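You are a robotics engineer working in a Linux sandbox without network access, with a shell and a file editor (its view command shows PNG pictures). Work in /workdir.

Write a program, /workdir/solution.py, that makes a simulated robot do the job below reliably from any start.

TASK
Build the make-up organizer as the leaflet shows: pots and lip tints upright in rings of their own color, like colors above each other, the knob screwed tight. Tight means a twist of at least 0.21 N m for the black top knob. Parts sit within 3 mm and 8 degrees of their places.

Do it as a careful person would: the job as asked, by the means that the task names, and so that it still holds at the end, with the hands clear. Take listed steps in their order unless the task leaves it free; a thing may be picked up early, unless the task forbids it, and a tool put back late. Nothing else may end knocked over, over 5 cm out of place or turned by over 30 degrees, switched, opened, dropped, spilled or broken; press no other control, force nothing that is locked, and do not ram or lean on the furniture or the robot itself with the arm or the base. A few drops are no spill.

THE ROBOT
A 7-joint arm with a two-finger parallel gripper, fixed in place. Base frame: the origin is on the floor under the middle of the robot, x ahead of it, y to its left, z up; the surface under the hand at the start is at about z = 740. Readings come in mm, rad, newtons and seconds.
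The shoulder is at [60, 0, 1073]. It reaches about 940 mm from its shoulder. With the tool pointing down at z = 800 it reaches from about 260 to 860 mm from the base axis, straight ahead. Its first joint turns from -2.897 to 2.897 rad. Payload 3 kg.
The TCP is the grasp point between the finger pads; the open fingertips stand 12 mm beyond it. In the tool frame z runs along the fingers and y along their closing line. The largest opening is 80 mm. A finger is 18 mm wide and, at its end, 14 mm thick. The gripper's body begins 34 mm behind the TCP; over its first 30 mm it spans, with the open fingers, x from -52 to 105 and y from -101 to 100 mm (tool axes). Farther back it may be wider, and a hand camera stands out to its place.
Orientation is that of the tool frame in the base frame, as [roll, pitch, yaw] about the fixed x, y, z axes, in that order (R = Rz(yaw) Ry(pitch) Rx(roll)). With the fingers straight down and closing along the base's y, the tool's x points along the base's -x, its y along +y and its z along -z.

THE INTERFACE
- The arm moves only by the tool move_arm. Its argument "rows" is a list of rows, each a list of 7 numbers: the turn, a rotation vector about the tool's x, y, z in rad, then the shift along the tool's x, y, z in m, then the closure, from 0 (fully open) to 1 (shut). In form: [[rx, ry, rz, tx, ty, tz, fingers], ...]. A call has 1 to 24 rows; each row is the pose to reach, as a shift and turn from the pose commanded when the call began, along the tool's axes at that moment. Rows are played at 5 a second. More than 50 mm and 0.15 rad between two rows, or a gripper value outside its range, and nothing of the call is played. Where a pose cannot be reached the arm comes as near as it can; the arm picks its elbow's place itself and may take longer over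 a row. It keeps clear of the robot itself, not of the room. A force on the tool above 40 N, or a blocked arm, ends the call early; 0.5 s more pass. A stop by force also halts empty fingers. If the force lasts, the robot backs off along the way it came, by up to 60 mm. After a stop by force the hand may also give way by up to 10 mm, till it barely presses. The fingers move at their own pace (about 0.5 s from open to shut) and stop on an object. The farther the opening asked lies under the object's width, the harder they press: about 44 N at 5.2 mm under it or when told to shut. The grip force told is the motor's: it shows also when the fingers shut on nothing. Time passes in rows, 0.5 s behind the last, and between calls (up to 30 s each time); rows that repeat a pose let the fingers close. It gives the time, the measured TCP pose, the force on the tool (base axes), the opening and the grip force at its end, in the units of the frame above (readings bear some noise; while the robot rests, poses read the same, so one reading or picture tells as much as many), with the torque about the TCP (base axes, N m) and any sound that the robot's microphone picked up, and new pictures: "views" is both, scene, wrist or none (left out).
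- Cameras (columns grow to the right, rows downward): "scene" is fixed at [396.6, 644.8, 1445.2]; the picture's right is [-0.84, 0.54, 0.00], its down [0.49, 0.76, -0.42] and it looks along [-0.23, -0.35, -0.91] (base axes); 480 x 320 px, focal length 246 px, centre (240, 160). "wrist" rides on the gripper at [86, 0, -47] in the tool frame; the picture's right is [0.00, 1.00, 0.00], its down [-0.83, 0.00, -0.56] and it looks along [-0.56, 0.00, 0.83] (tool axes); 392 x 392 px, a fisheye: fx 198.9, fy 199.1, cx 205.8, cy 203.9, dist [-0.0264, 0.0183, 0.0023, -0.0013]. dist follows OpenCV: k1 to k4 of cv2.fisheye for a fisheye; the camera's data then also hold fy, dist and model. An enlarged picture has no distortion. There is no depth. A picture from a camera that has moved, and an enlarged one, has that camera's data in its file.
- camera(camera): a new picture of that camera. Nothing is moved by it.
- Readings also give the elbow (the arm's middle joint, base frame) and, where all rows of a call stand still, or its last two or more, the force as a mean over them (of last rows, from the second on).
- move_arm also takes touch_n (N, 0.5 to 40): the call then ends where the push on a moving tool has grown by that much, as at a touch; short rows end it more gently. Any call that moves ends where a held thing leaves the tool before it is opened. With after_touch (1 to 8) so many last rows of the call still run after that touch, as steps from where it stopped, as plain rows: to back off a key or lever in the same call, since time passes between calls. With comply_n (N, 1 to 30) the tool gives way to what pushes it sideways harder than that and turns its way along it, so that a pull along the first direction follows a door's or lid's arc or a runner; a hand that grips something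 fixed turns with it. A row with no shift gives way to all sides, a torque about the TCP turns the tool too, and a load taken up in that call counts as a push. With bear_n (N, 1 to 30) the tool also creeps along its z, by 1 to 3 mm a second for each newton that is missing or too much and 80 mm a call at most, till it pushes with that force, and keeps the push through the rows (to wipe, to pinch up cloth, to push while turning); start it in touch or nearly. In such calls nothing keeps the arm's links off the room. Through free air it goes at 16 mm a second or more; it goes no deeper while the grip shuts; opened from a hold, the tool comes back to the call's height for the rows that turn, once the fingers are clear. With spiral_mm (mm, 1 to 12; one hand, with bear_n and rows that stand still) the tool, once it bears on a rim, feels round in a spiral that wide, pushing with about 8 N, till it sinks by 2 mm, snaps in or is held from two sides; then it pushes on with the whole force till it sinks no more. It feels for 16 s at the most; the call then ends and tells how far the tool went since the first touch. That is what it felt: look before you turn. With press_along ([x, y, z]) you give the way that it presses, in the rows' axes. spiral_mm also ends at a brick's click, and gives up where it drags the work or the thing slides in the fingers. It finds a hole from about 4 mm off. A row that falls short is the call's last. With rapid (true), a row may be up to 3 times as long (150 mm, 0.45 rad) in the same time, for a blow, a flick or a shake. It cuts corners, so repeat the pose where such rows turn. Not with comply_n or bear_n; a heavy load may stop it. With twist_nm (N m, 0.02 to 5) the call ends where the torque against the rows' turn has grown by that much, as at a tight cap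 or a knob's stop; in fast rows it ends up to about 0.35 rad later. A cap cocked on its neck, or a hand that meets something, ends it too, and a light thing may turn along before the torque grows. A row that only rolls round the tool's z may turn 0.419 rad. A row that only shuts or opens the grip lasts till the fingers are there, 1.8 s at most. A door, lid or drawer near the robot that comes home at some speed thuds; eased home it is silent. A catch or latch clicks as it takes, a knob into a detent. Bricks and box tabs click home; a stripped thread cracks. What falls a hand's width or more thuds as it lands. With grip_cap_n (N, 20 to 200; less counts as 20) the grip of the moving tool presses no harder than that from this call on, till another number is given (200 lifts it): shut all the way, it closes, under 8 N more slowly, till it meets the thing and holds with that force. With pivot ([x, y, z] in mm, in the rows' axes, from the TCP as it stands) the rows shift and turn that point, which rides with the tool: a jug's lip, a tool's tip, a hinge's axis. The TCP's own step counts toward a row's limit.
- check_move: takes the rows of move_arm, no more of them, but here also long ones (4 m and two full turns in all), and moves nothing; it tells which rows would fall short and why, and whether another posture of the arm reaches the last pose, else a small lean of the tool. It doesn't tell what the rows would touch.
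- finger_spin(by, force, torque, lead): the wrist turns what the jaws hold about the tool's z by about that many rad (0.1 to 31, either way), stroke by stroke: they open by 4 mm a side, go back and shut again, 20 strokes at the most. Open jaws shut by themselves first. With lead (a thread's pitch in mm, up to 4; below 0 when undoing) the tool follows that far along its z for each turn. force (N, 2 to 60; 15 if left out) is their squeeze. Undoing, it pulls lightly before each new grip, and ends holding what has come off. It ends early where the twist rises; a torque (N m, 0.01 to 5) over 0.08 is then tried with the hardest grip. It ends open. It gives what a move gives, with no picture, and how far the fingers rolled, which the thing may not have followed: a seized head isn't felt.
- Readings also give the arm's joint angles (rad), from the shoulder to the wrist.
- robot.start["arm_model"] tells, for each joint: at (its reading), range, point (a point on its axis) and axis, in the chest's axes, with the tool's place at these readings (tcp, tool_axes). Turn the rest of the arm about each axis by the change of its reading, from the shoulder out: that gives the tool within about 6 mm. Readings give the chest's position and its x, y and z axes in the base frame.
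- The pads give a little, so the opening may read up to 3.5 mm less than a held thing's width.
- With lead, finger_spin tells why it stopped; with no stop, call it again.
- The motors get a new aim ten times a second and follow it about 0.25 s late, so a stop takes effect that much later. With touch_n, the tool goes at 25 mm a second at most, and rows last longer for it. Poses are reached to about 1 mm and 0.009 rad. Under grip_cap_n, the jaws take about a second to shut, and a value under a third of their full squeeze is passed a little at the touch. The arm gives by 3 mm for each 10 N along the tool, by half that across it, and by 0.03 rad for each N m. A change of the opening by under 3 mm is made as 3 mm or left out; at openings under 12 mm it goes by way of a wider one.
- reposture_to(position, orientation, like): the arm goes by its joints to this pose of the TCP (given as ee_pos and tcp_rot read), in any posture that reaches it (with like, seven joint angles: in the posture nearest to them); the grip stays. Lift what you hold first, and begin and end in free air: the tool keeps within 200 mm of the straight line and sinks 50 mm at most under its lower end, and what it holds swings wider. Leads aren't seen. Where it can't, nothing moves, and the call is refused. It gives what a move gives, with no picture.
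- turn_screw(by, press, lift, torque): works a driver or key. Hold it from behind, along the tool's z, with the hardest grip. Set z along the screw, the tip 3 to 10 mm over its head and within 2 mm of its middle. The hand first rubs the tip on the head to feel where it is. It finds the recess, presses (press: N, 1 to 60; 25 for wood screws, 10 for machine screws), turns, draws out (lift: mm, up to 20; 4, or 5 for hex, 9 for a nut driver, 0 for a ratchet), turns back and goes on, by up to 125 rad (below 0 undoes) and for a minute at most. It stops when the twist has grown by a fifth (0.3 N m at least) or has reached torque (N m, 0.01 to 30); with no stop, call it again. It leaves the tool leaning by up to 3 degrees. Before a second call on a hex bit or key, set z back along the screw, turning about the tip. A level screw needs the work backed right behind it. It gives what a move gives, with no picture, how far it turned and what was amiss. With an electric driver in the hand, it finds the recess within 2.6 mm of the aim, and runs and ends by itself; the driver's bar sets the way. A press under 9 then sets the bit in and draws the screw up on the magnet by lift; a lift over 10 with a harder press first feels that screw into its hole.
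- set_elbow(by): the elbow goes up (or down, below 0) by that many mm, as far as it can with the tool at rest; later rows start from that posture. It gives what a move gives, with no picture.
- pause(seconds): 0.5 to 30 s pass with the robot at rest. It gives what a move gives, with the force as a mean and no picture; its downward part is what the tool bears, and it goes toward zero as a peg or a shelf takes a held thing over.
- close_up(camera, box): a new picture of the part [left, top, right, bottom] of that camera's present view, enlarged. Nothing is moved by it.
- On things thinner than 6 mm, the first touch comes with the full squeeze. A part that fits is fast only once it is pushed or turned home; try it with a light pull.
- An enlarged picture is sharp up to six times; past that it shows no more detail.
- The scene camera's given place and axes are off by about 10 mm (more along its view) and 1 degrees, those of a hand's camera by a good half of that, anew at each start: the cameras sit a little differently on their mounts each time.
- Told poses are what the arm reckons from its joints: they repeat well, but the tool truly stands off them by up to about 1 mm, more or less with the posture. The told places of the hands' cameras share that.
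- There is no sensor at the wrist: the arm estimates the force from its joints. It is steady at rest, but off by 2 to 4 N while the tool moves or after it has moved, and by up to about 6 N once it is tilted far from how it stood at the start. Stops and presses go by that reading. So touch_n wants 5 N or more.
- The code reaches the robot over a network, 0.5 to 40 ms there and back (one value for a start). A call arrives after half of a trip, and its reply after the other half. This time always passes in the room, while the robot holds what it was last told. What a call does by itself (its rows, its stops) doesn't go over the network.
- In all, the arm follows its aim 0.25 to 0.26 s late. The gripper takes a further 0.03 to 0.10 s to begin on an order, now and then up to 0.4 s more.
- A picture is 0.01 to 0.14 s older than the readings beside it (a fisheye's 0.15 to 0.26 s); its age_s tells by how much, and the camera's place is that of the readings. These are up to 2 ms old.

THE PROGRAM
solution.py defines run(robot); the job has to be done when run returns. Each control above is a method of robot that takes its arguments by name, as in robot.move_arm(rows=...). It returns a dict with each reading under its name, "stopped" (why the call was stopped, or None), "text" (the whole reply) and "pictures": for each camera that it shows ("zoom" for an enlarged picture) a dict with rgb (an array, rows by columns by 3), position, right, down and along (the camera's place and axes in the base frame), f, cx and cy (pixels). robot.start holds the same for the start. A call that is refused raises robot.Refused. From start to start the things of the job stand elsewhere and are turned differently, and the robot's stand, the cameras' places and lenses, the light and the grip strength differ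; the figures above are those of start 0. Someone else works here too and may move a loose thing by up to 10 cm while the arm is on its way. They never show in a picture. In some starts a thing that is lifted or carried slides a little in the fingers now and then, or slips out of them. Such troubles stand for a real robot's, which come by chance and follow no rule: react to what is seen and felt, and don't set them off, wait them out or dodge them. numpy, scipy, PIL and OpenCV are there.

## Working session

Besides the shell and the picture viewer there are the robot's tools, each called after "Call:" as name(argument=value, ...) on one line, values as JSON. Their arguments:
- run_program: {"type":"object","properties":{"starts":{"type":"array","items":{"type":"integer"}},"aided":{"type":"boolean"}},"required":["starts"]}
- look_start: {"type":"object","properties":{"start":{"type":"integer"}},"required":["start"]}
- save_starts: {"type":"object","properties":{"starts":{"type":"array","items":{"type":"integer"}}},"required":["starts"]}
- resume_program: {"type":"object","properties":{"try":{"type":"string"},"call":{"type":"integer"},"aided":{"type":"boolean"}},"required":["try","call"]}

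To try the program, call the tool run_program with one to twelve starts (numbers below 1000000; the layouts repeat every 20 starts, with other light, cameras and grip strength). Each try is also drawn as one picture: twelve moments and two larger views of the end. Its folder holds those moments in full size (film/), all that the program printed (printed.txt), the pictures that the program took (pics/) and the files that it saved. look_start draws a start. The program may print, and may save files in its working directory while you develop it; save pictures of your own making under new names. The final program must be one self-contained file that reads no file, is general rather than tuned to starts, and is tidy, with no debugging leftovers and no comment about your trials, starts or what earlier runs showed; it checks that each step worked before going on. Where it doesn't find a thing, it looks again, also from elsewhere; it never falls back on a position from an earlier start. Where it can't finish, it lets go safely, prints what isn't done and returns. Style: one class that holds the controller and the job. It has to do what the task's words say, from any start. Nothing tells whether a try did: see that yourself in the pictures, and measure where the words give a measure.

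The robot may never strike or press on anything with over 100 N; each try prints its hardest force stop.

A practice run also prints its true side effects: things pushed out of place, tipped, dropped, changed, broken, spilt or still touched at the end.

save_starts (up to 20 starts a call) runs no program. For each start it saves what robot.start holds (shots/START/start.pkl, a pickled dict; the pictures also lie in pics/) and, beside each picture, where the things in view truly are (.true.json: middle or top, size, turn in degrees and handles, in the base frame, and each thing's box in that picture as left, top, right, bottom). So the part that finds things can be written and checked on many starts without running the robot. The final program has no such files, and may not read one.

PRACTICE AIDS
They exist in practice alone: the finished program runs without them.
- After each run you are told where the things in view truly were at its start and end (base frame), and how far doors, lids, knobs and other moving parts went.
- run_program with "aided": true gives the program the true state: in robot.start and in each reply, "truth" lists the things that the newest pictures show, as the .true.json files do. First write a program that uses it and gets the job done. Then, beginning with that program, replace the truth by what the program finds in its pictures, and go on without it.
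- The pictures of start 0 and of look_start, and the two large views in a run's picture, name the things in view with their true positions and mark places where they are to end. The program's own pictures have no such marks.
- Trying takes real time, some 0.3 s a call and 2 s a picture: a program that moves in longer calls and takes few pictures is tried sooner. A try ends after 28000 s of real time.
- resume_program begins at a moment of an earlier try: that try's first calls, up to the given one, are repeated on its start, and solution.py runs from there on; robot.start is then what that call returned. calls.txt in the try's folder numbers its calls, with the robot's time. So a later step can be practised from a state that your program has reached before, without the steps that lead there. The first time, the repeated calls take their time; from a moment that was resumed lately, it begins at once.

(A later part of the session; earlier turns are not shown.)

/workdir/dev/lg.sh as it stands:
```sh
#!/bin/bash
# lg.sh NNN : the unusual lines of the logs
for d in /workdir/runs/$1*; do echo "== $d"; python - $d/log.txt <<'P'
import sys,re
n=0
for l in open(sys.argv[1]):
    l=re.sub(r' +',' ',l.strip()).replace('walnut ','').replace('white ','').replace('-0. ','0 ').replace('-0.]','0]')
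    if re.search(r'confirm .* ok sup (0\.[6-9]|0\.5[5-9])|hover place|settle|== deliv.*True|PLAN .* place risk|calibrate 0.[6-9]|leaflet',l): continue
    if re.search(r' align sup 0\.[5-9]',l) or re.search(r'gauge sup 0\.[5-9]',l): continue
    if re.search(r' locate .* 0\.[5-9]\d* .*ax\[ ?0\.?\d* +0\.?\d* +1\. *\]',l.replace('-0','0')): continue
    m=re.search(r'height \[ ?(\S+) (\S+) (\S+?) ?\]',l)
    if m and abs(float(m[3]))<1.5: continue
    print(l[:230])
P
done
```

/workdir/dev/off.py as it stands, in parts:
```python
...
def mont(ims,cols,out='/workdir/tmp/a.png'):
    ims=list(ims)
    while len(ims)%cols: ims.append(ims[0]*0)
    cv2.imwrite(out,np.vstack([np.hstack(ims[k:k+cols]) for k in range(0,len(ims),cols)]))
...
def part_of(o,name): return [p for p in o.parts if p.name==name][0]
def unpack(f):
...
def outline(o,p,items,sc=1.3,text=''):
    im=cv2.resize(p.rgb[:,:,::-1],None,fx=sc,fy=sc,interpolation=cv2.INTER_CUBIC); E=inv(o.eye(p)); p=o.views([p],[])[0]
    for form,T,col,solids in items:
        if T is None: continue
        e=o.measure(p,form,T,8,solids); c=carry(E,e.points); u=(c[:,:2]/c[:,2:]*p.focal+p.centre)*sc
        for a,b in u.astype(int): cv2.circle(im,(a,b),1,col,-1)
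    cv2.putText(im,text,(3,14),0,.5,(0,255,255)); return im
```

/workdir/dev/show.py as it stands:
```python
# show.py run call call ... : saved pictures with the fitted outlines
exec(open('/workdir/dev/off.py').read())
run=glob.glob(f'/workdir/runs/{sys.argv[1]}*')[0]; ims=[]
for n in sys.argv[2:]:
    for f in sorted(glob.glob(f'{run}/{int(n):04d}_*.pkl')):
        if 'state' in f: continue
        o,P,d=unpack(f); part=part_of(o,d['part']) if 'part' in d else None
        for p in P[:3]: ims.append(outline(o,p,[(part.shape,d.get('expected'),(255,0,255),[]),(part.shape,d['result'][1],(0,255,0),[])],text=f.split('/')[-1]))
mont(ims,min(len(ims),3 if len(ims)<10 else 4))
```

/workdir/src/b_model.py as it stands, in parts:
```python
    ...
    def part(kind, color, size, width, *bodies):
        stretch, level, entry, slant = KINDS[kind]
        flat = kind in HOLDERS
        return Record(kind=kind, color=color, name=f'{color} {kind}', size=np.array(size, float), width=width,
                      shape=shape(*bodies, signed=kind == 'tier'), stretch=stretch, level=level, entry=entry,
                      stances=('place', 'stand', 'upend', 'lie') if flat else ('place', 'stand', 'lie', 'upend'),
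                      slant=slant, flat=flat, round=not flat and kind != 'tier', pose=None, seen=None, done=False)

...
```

Call:
run_program(starts=[22], aided=true)

```text
start 22: the program ran to its end; ended at 1072 s after 422 calls; force stops 4, the hardest at 51 N; side effects: none; picture: runs/022_start22/film.png
truly, at the start (base frame, mm): long side rail middle [261.0, 686.0, 767.0], turned 45.0 degrees; white divider middle [152.0, 576.0, 775.0], turned 45.0 degrees; long side rail middle [286.0, 661.0, 767.0], turned 45.0 degrees; white divider middle [177.0, 552.0, 775.0], turned 45.0 degrees; long side rail middle [311.0, 636.0, 767.0], turned 45.0 degrees; white divider middle [201.0, 527.0, 775.0], turned 45.0 degrees; long side rail middle [336.0, 612.0, 767.0], turned 45.0 degrees; white divider middle [226.0, 502.0, 775.0], turned 45.0 degrees; red blush pot middle [523.0, 276.0, 768.0], turned -45.0 degrees; pink blush pot middle [338.0, 259.0, 756.0], turned -29.0 degrees; orange blush pot middle [471.0, 170.0, 768.0], turned -133.0 degrees; purple blush pot middle [479.0, 320.0, 768.0], turned 161.0 degrees; round upper tier middle [600.0, 397.0, 763.0], turned 28.0 degrees; brass collar middle [423.0, 609.0, 759.0], turned -119.0 degrees; red lip tint middle [237.0, 370.0, 775.0], turned -28.0 degrees; pink lip tint middle [384.0, 220.0, 775.0], turned 44.0 degrees
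truly, at the end (base frame, mm): long side rail middle [297.0, 638.0, 766.0], turned 45.0 degrees; white divider middle [152.0, 576.0, 775.0], turned 45.0 degrees; long side rail middle [336.0, 521.0, 781.0], turned 45.0 degrees; white divider middle [177.0, 552.0, 775.0], turned 45.0 degrees; long side rail middle [368.0, 672.0, 819.0], turned -26.0 degrees; white divider middle [201.0, 527.0, 775.0], turned 45.0 degrees; long side rail middle [324.0, 619.0, 766.0], turned 45.0 degrees; white divider middle [226.0, 502.0, 775.0], turned 45.0 degrees; red blush pot middle [523.0, 276.0, 768.0], turned -45.0 degrees; orange blush pot middle [471.0, 170.0, 768.0], turned -133.0 degrees; purple blush pot middle [479.0, 321.0, 768.0], turned 161.0 degrees; round upper tier middle [600.0, 397.0, 763.0], turned 28.0 degrees; brass collar middle [423.0, 609.0, 759.0], turned -119.0 degrees; red lip tint middle [237.0, 370.0, 775.0], turned -28.0 degrees; orange lip tint middle [177.0, 435.0, 775.0], turned 116.0 degrees; purple lip tint middle [397.0, 268.0, 787.0], turned -49.0 degrees
Trying again: forced.
Trying again: forced.
Trying again: forced.
Trying again: forced.
Trying again: a move was cut short: stopped in row 20: the force on the tool passed its limit at 40 N (the readings are from after the stop); the commanded pose is now the measured one.
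Trying again: a move was cut short: stopped in row 10: the force on the tool passed its limit at 47 N (the readings are from after the stop); the commanded pose is now the measured one.
Trying again: a move was cut short: stopped in row 10: the force on the tool passed its limit at 51 N (the readings are from after the stop); the commanded pose is now the measured one.
Trying again: a move was cut short: stopped in row 10: the force on the tool passed its limit at 49 N (the readings are from after the stop); the commanded pose is now the measured one.
ABORTED
calls 422 sim 1072s wall 1635s in calls 1013s; missed 0 slid 2 fail 0
```

```bash
cd /workdir && dev/lg.sh 022 | grep -v "took\|none" | cut -c1-190; python dev/show.py 022 $(ls runs/022*/*_locate.pkl | sed 's/.*\/0*\([0-9]*\)_.*/\1/' | uniq | tr '\n' ' ') ; python -c "
import cv2; a=cv2.imread('/workdir/tmp/a.png'); print(a.shape)"
```

```text
== /workdir/runs/022_start22
[30 reposture] [0.576, 0.239, 0.0, 1.887, -0.04, 1.162, -0.192]
[54 reposture] [1.014, -0.482, 0.031, 2.695, 0.054, 1.07, 0.227]
84 t128 holders [(0.49, 65.5), (0.4, 65.4), (0.4, 65.2), (0.54, 65.3), (0.58, -90.0), (0.62, -89.9), (0.62, -90.1), (0.6, -89.8)]
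84 t128 locate tier 0.48 [ 100.4 -193.9 10.9] ax[0 0. 1.] yaw73.3 5.8s
94 t171 locate black knob 0.46 [133.8 -40.1 11.2] ax[0 0. 1.] yaw-19.1 9.7s
105 t216 locate black knob 0.48 [133.9 -39.7 10.3] ax[ 0. -0.03 1. ] yaw-34.4 1.8s
116 t246 FORCED DROP rail 2 8 [ 33. 114. 85.]
116 t246 !! TROUBLE RuntimeError('forced')
[126 reposture] [0.679, 0.209, 0.061, 1.962, 0.281, 1.004, -1.772]
130 t268 locate rail 0.61 [ 61.8 157.9 15.5] ax[0.01 1. 0.06] yaw179.6 TRUE[ 0.3 -1.1 -1.1] tilt 90/87 2.7s
141 t286 locate rail 0.67 [ 61.3 158.4 15.4] ax[0.01 1. 0.01] yaw179.7 TRUE[-1.1 0.3 -1. ] tilt 90/89 0.6s
149 t299 FORCED DROP rail 7 10 [ 0. 81. 77.]
149 t299 !! TROUBLE RuntimeError('forced')
160 t316 locate rail 0.46 [ -5.1 115.1 2.5] ax[ 0.05 -1. 0 ] yaw2.8 TRUE[ 5.7 -8.6 -3.5] tilt 90/90 2.8s
170 t334 locate rail 0.59 [ 4.9 115.7 2.9] ax[ 0.05 -1. 0. ] yaw2.7 TRUE[-0.9 0.9 -1.5] tilt 90/90 2.9s
179 t353 FORCED DROP rail 3 11 [ 38. 160. 76.]
179 t353 !! TROUBLE RuntimeError('forced')
[204 reposture] [1.618, 0.03, -0.384, 2.285, -0.012, 0.581, 0.068]
214 t416 gauge SLID sup 0.61 d [-0.3 0. -2.7] [ 2. -34. -2.] wide 0.72 [-0.3 0. -2.7] [ 2. -34. -2.] TRUE[0.9 0. 1.4] tilt 1/2
217 t420 height [-0.1 0 35.4] F [ 0.1 0 1.3] M [-0.02 0.02 0.06]
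218 t423 height [ 0.6 -0.1 2. ] F [0. 0.1 1.7] M [ 0.06 -0.06 -0.14]
232 t449 FORCED DROP rail 5 21 [ 51. 167. 76.]
232 t449 !! TROUBLE RuntimeError('forced')
244 t467 locate rail 0.48 [ 60.2 176.2 14.9] ax[0. 0. 1.] yaw-0.5 TRUE[ 1.8 17.1 -1.7] tilt 90/0 2.9s
255 t486 locate rail 0.44 [ 60.9 169.7 14.8] ax[0 -1. 0] yaw-0.2 TRUE[ 2.6 -10.2 -2.6] tilt 90/90 3.0s
255 t486 plan_drag None None 15.6s
255 t486 DRAG rail False [ 61.3 158.4 15.4] ax[0.01 1. 0.01] yaw179.7
[257 reposture] [1.408, 0.019, -0.211, 2.293, -0.003, 0.585, 0.017]
258 t521 plan_drag [ 4.9 115.7 17.4] ax[ 0. 0. -1.] yaw-150.0 [84.9 4.02 0. ] 1.2s
274 t558 locate rail 0.68 [ 33.8 118.8 4.9] ax[-0.04 1. 0. ] yaw-177.5 TRUE[0.5 0.3 0.5] tilt 90/90 0.7s
274 t558 DRAG rail True [ 33.8 118.8 4.9] ax[-0.04 1. 0. ] yaw-177.5
274 t558 plan_drag None None 15.8s
274 t558 DRAG rail False [ 61.3 158.4 15.4] ax[0.01 1. 0.01] yaw179.7
275 t558 plan_drag [ 33.8 118.8 19.6] ax[ 0. 0. -1.] yaw-90.0 [ 58.59 -12.94 0. ] 1.2s
290 t616 locate rail 0.68 [ 51.1 114.5 2.9] ax[ 0.04 -1. 0 ] yaw2.4 TRUE[ 0.9 -0.1 -1.6] tilt 90/90 0.8s
290 t616 DRAG rail True [ 51.1 114.5 2.9] ax[-0.04 1. 0. ] yaw2.4
290 t616 plan_drag None None 15.8s
290 t616 DRAG rail False [ 61.3 158.4 15.4] ax[0.01 1. 0.01] yaw179.7
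291 t616 plan_drag [ 51.1 114.5 17.4] ax[ 0. 0. -1.] yaw-60.0 [39.96 1.69 0. ] 0.8s
308 t680 locate rail 0.68 [ 66.2 115.3 3. ] ax[ 0.05 -1. 0. ] yaw3.0 TRUE[ 0.5 1. -1.7] tilt 90/90 1.1s
308 t680 DRAG rail True [ 66.2 115.3 3. ] ax[ 0.05 -1. 0. ] yaw3.0
308 t680 plan_drag None None 15.5s
308 t680 DRAG rail False [ 61.3 158.4 15.4] ax[0.01 1. 0.01] yaw179.7
309 t680 plan_drag [ 66.2 115.3 17.5] ax[ 0. 0. -1.] yaw-120.0 [19.97 1.06 0. ] 0.3s
326 t748 locate rail 0.66 [ 75.4 116.4 2.9] ax[-0.06 1. 0. ] yaw-176.4 TRUE[ 0.1 -1.7 -1.6] tilt 90/90 1.0s
326 t748 DRAG rail True [ 75.4 116.4 2.9] ax[-0.06 1. 0. ] yaw-176.4
326 t748 plan_drag None None 15.4s
326 t748 DRAG rail False [ 61.3 158.4 15.4] ax[0.01 1. 0.01] yaw179.7
[328 reposture] [1.08, 0.504, 0.061, 1.531, -0.037, 1.058, -3.171]
329 t783 plan_drag [ 75.4 116.4 17.4] ax[ 0. 0. -1.] yaw-120.0 [17.92 -8.89 0. ] 0.6s
[343 reposture] [1.312, 0.103, -0.037, 2.155, -0.281, 0.742, 1.079]
348 t824 locate rail 0.67 [ 82.5 113.3 2.6] ax[ 0.05 -1. 0. ] yaw2.9 TRUE[ 0.9 -0.2 -1.7] tilt 90/90 0.8s
348 t824 DRAG rail True [ 82.5 113.3 2.6] ax[ 0.05 -1. 0. ] yaw2.9
349 t824 PLAN rail upend risk 24.2 w30.000000000000036 at [71.2 0. 11.8] lean -0.00 head 3 4.4s
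360 t859 gauge SLID sup 0.51 d [-1.9 0.3 6.8] [ 0 -74. 0.] wide 0.81 [-1.9 0.3 6.8] [ 0 -74. 0.] TRUE[ 0.8 -1.4 -3.4] tilt 90/90
[362 reposture] [0.801, 0.695, 0.169, 1.616, 1.588, 1.389, -2.311]
364 t868 hover upend [115. 215. 76.] lean -1.50 head 90
366 t870 height [ 0.1 0. 20.2] F [-2.4 4.1 2.4] M [-0.55 -0.28 -0.25]
367 t871 height [ 0.7 0.1 15.2] F [-1.1 3.6 2.2] M [-0.49 -0.26 0.02]
368 t872 height [ 0.8 0.4 15.2] F [-1.1 3.8 2.7] M [-0.51 -0.18 0.07]
370 t875 height [ 0.3 1.6 20.1] F [-1.3 4.3 1.4] M [-0.42 -0.2 0.07]
371 t876 height [ 0.7 1.9 15.2] F [-1.9 3.6 2.9] M [-0.59 -0.23 0 ]
372 t877 height [ 0.7 1.9 15.2] F [-1.3 3.8 2.7] M [-0.47 -0.23 0.05]
374 t879 height [0 -1.3 19.9] F [-2.3 3.9 1.8] M [-0.54 -0.2 -0.11]
375 t881 height [ 0.3 -1.1 15.1] F [-2.8 4.9 3.1] M [-0.65 -0.25 -0.11]
376 t882 height [ 0.5 -1. 15.1] F [-3.2 4.3 3.6] M [-0.63 -0.22 -0.22]
378 t884 height [ 0.1 3.3 20.3] F [-3.5 4.5 1.7] M [-0.52 -0.27 -0.09]
379 t885 height [ 0.2 3.4 15.4] F [-1.1 4.3 2.7] M [-0.54 -0.18 0.19]
380 t886 height [ 0.3 3.6 15.3] F [-1.2 3.3 3.2] M [-0.55 -0.23 0.19]
382 t888 height [ 0.1 -2.6 19.5] F [-1.9 3.6 2.6] M [-0.54 -0.34 0.07]
383 t890 height [0 -2.6 11.4] F [-2. 4.1 3.2] M [-0.49 -0.27 -0.05]
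384 t891 height [ 0.2 -2.2 11.1] F [-1.5 3.5 2.7] M [-0.44 -0.24 0.03]
388 t897 height [ 0. 4.9 19.3] F [-2.1 4.1 1.2] M [-0.39 -0.13 0.1 ]
389 t898 height [ 0.2 5. 15.1] F [-1.8 4.4 3.6] M [-0.63 -0.14 0.06]
390 t899 height [ 0.4 5.1 15.1] F [-1.7 4.1 3.5] M [-0.62 -0.16 0.07]
394 t904 height [ 0.5 -4.7 19.2] F [-2.2 4.9 2.2] M [-0.64 -0.26 -0.08]
395 t906 height [ 0.5 -4. 10.9] F [-1.4 4.2 2.8] M [-0.45 -0.32 -0.01]
396 t907 height [ 0.7 -4.2 10.8] F [-1.8 4.2 2.5] M [-0.41 -0.3 -0.01]
410 t927 locate rail 0.52 [ 55.3 189.1 2.5] ax[ 0.01 1. 0 ] yaw179.6 TRUE[ 0 3.4 -12.6] tilt 45/90 3.4s
410 t927 == delivered rail upend False [ 55.3 189.1 2.5] ax[-0.01 -1. 0. ] yaw179.6
410 t927 plan_drag None None 16.7s
410 t927 DRAG rail False [ 61.3 158.4 15.4] ax[0.01 1. 0.01] yaw179.7
410 t927 plan_drag None None 7.7s
410 t927 DRAG rail False [ 55.3 189.1 2.5] ax[-0.01 -1. 0. ] yaw179.6
410 t927 plan_drag None None 17.3s
410 t927 DRAG rail False [ 60.9 169.7 14.8] ax[0. 1. 0.] yaw-0.2
411 t927 PLAN brass collar stand risk 8.7 w22 at [ 0. 0. 10.] lean 0.00 head 15 3.3s
[412 move_arm] stopped in row 20: the force on the tool passed its limit at 40 N (the readings are from after the stop); the commanded pose is now the measured one | None |
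412 t964 !! TROUBLE RuntimeError('a move was cut short: stopped in row 20: the force on the tool passed its limit at 40 N (the readings are from after the stop); the commanded pose is now th
413 t965 plan_drag None None 16.0s
413 t965 DRAG rail False [ 61.3 158.4 15.4] ax[0.01 1. 0.01] yaw179.7
413 t965 plan_drag None None 7.3s
413 t965 DRAG rail False [ 55.3 189.1 2.5] ax[-0.01 -1. 0. ] yaw179.6
413 t965 plan_drag None None 16.9s
413 t965 DRAG rail False [ 60.9 169.7 14.8] ax[0. 1. 0.] yaw-0.2
414 t965 PLAN brass collar stand risk 8.7 w22 at [ 0. 0. 10.] lean 0.00 head 15 3.5s
[415 move_arm] stopped in row 10: the force on the tool passed its limit at 47 N (the readings are from after the stop); the commanded pose is now the measured one | None |
415 t999 !! TROUBLE RuntimeError('a move was cut short: stopped in row 10: the force on the tool passed its limit at 47 N (the readings are from after the stop); the commanded pose is now th
416 t1001 plan_drag None None 15.8s
416 t1001 DRAG rail False [ 61.3 158.4 15.4] ax[0.01 1. 0.01] yaw179.7
416 t1001 plan_drag None None 7.2s
416 t1001 DRAG rail False [ 55.3 189.1 2.5] ax[-0.01 -1. 0. ] yaw179.6
416 t1001 plan_drag None None 16.8s
416 t1001 DRAG rail False [ 60.9 169.7 14.8] ax[0. 1. 0.] yaw-0.2
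417 t1001 PLAN brass collar stand risk 8.7 w22 at [ 0. 0. 10.] lean 0.00 head 15 3.1s
[418 move_arm] stopped in row 10: the force on the tool passed its limit at 51 N (the readings are from after the stop); the commanded pose is now the measured one | None |
418 t1034 !! TROUBLE RuntimeError('a move was cut short: stopped in row 10: the force on the tool passed its limit at 51 N (the readings are from after the stop); the commanded pose is now t
419 t1036 plan_drag None None 15.9s
419 t1036 DRAG rail False [ 61.3 158.4 15.4] ax[0.01 1. 0.01] yaw179.7
419 t1036 plan_drag None None 7.3s
419 t1036 DRAG rail False [ 55.3 189.1 2.5] ax[-0.01 -1. 0. ] yaw179.6
419 t1036 plan_drag None None 17.2s
419 t1036 DRAG rail False [ 60.9 169.7 14.8] ax[0. 1. 0.] yaw-0.2
420 t1036 PLAN brass collar stand risk 8.7 w22 at [ 0. 0. 10.] lean 0.00 head 15 3.0s
[421 move_arm] stopped in row 10: the force on the tool passed its limit at 49 N (the readings are from after the stop); the commanded pose is now the measured one | None |
421 t1070 !! TROUBLE RuntimeError('a move was cut short: stopped in row 10: the force on the tool passed its limit at 49 N (the readings are from after the stop); the commanded pose is now t
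(6120, 2040, 3)
```

```bash
cd /workdir && cat > dev/show.py <<'E'
# show.py run call[:k] ... : saved pictures with the fitted outlines
exec(open('/workdir/dev/off.py').read())
run=glob.glob(f'/workdir/runs/{sys.argv[1]}*')[0]; ims=[]
for n in sys.argv[2:]:
    n,_,ks=n.partition(':')
    for f in sorted(glob.glob(f'{run}/{int(n):04d}_*.pkl')):
        if 'state' in f: continue
        o,P,d=unpack(f); part=part_of(o,d['part']) if 'part' in d else None
        for p in ([P[int(k)] for k in ks] if ks else P[:3]): ims.append(outline(o,p,[(part.shape,d.get('expected'),(255,0,255),[]),(part.shape,d['result'][1],(0,255,0),[])],sc=1.1,text=f.split('/')[-1]))
mont(ims,min(len(ims),4))
E
python dev/show.py 022 141:0 170:0 255:01 360 364 410:01
```

```text
(no output)
```

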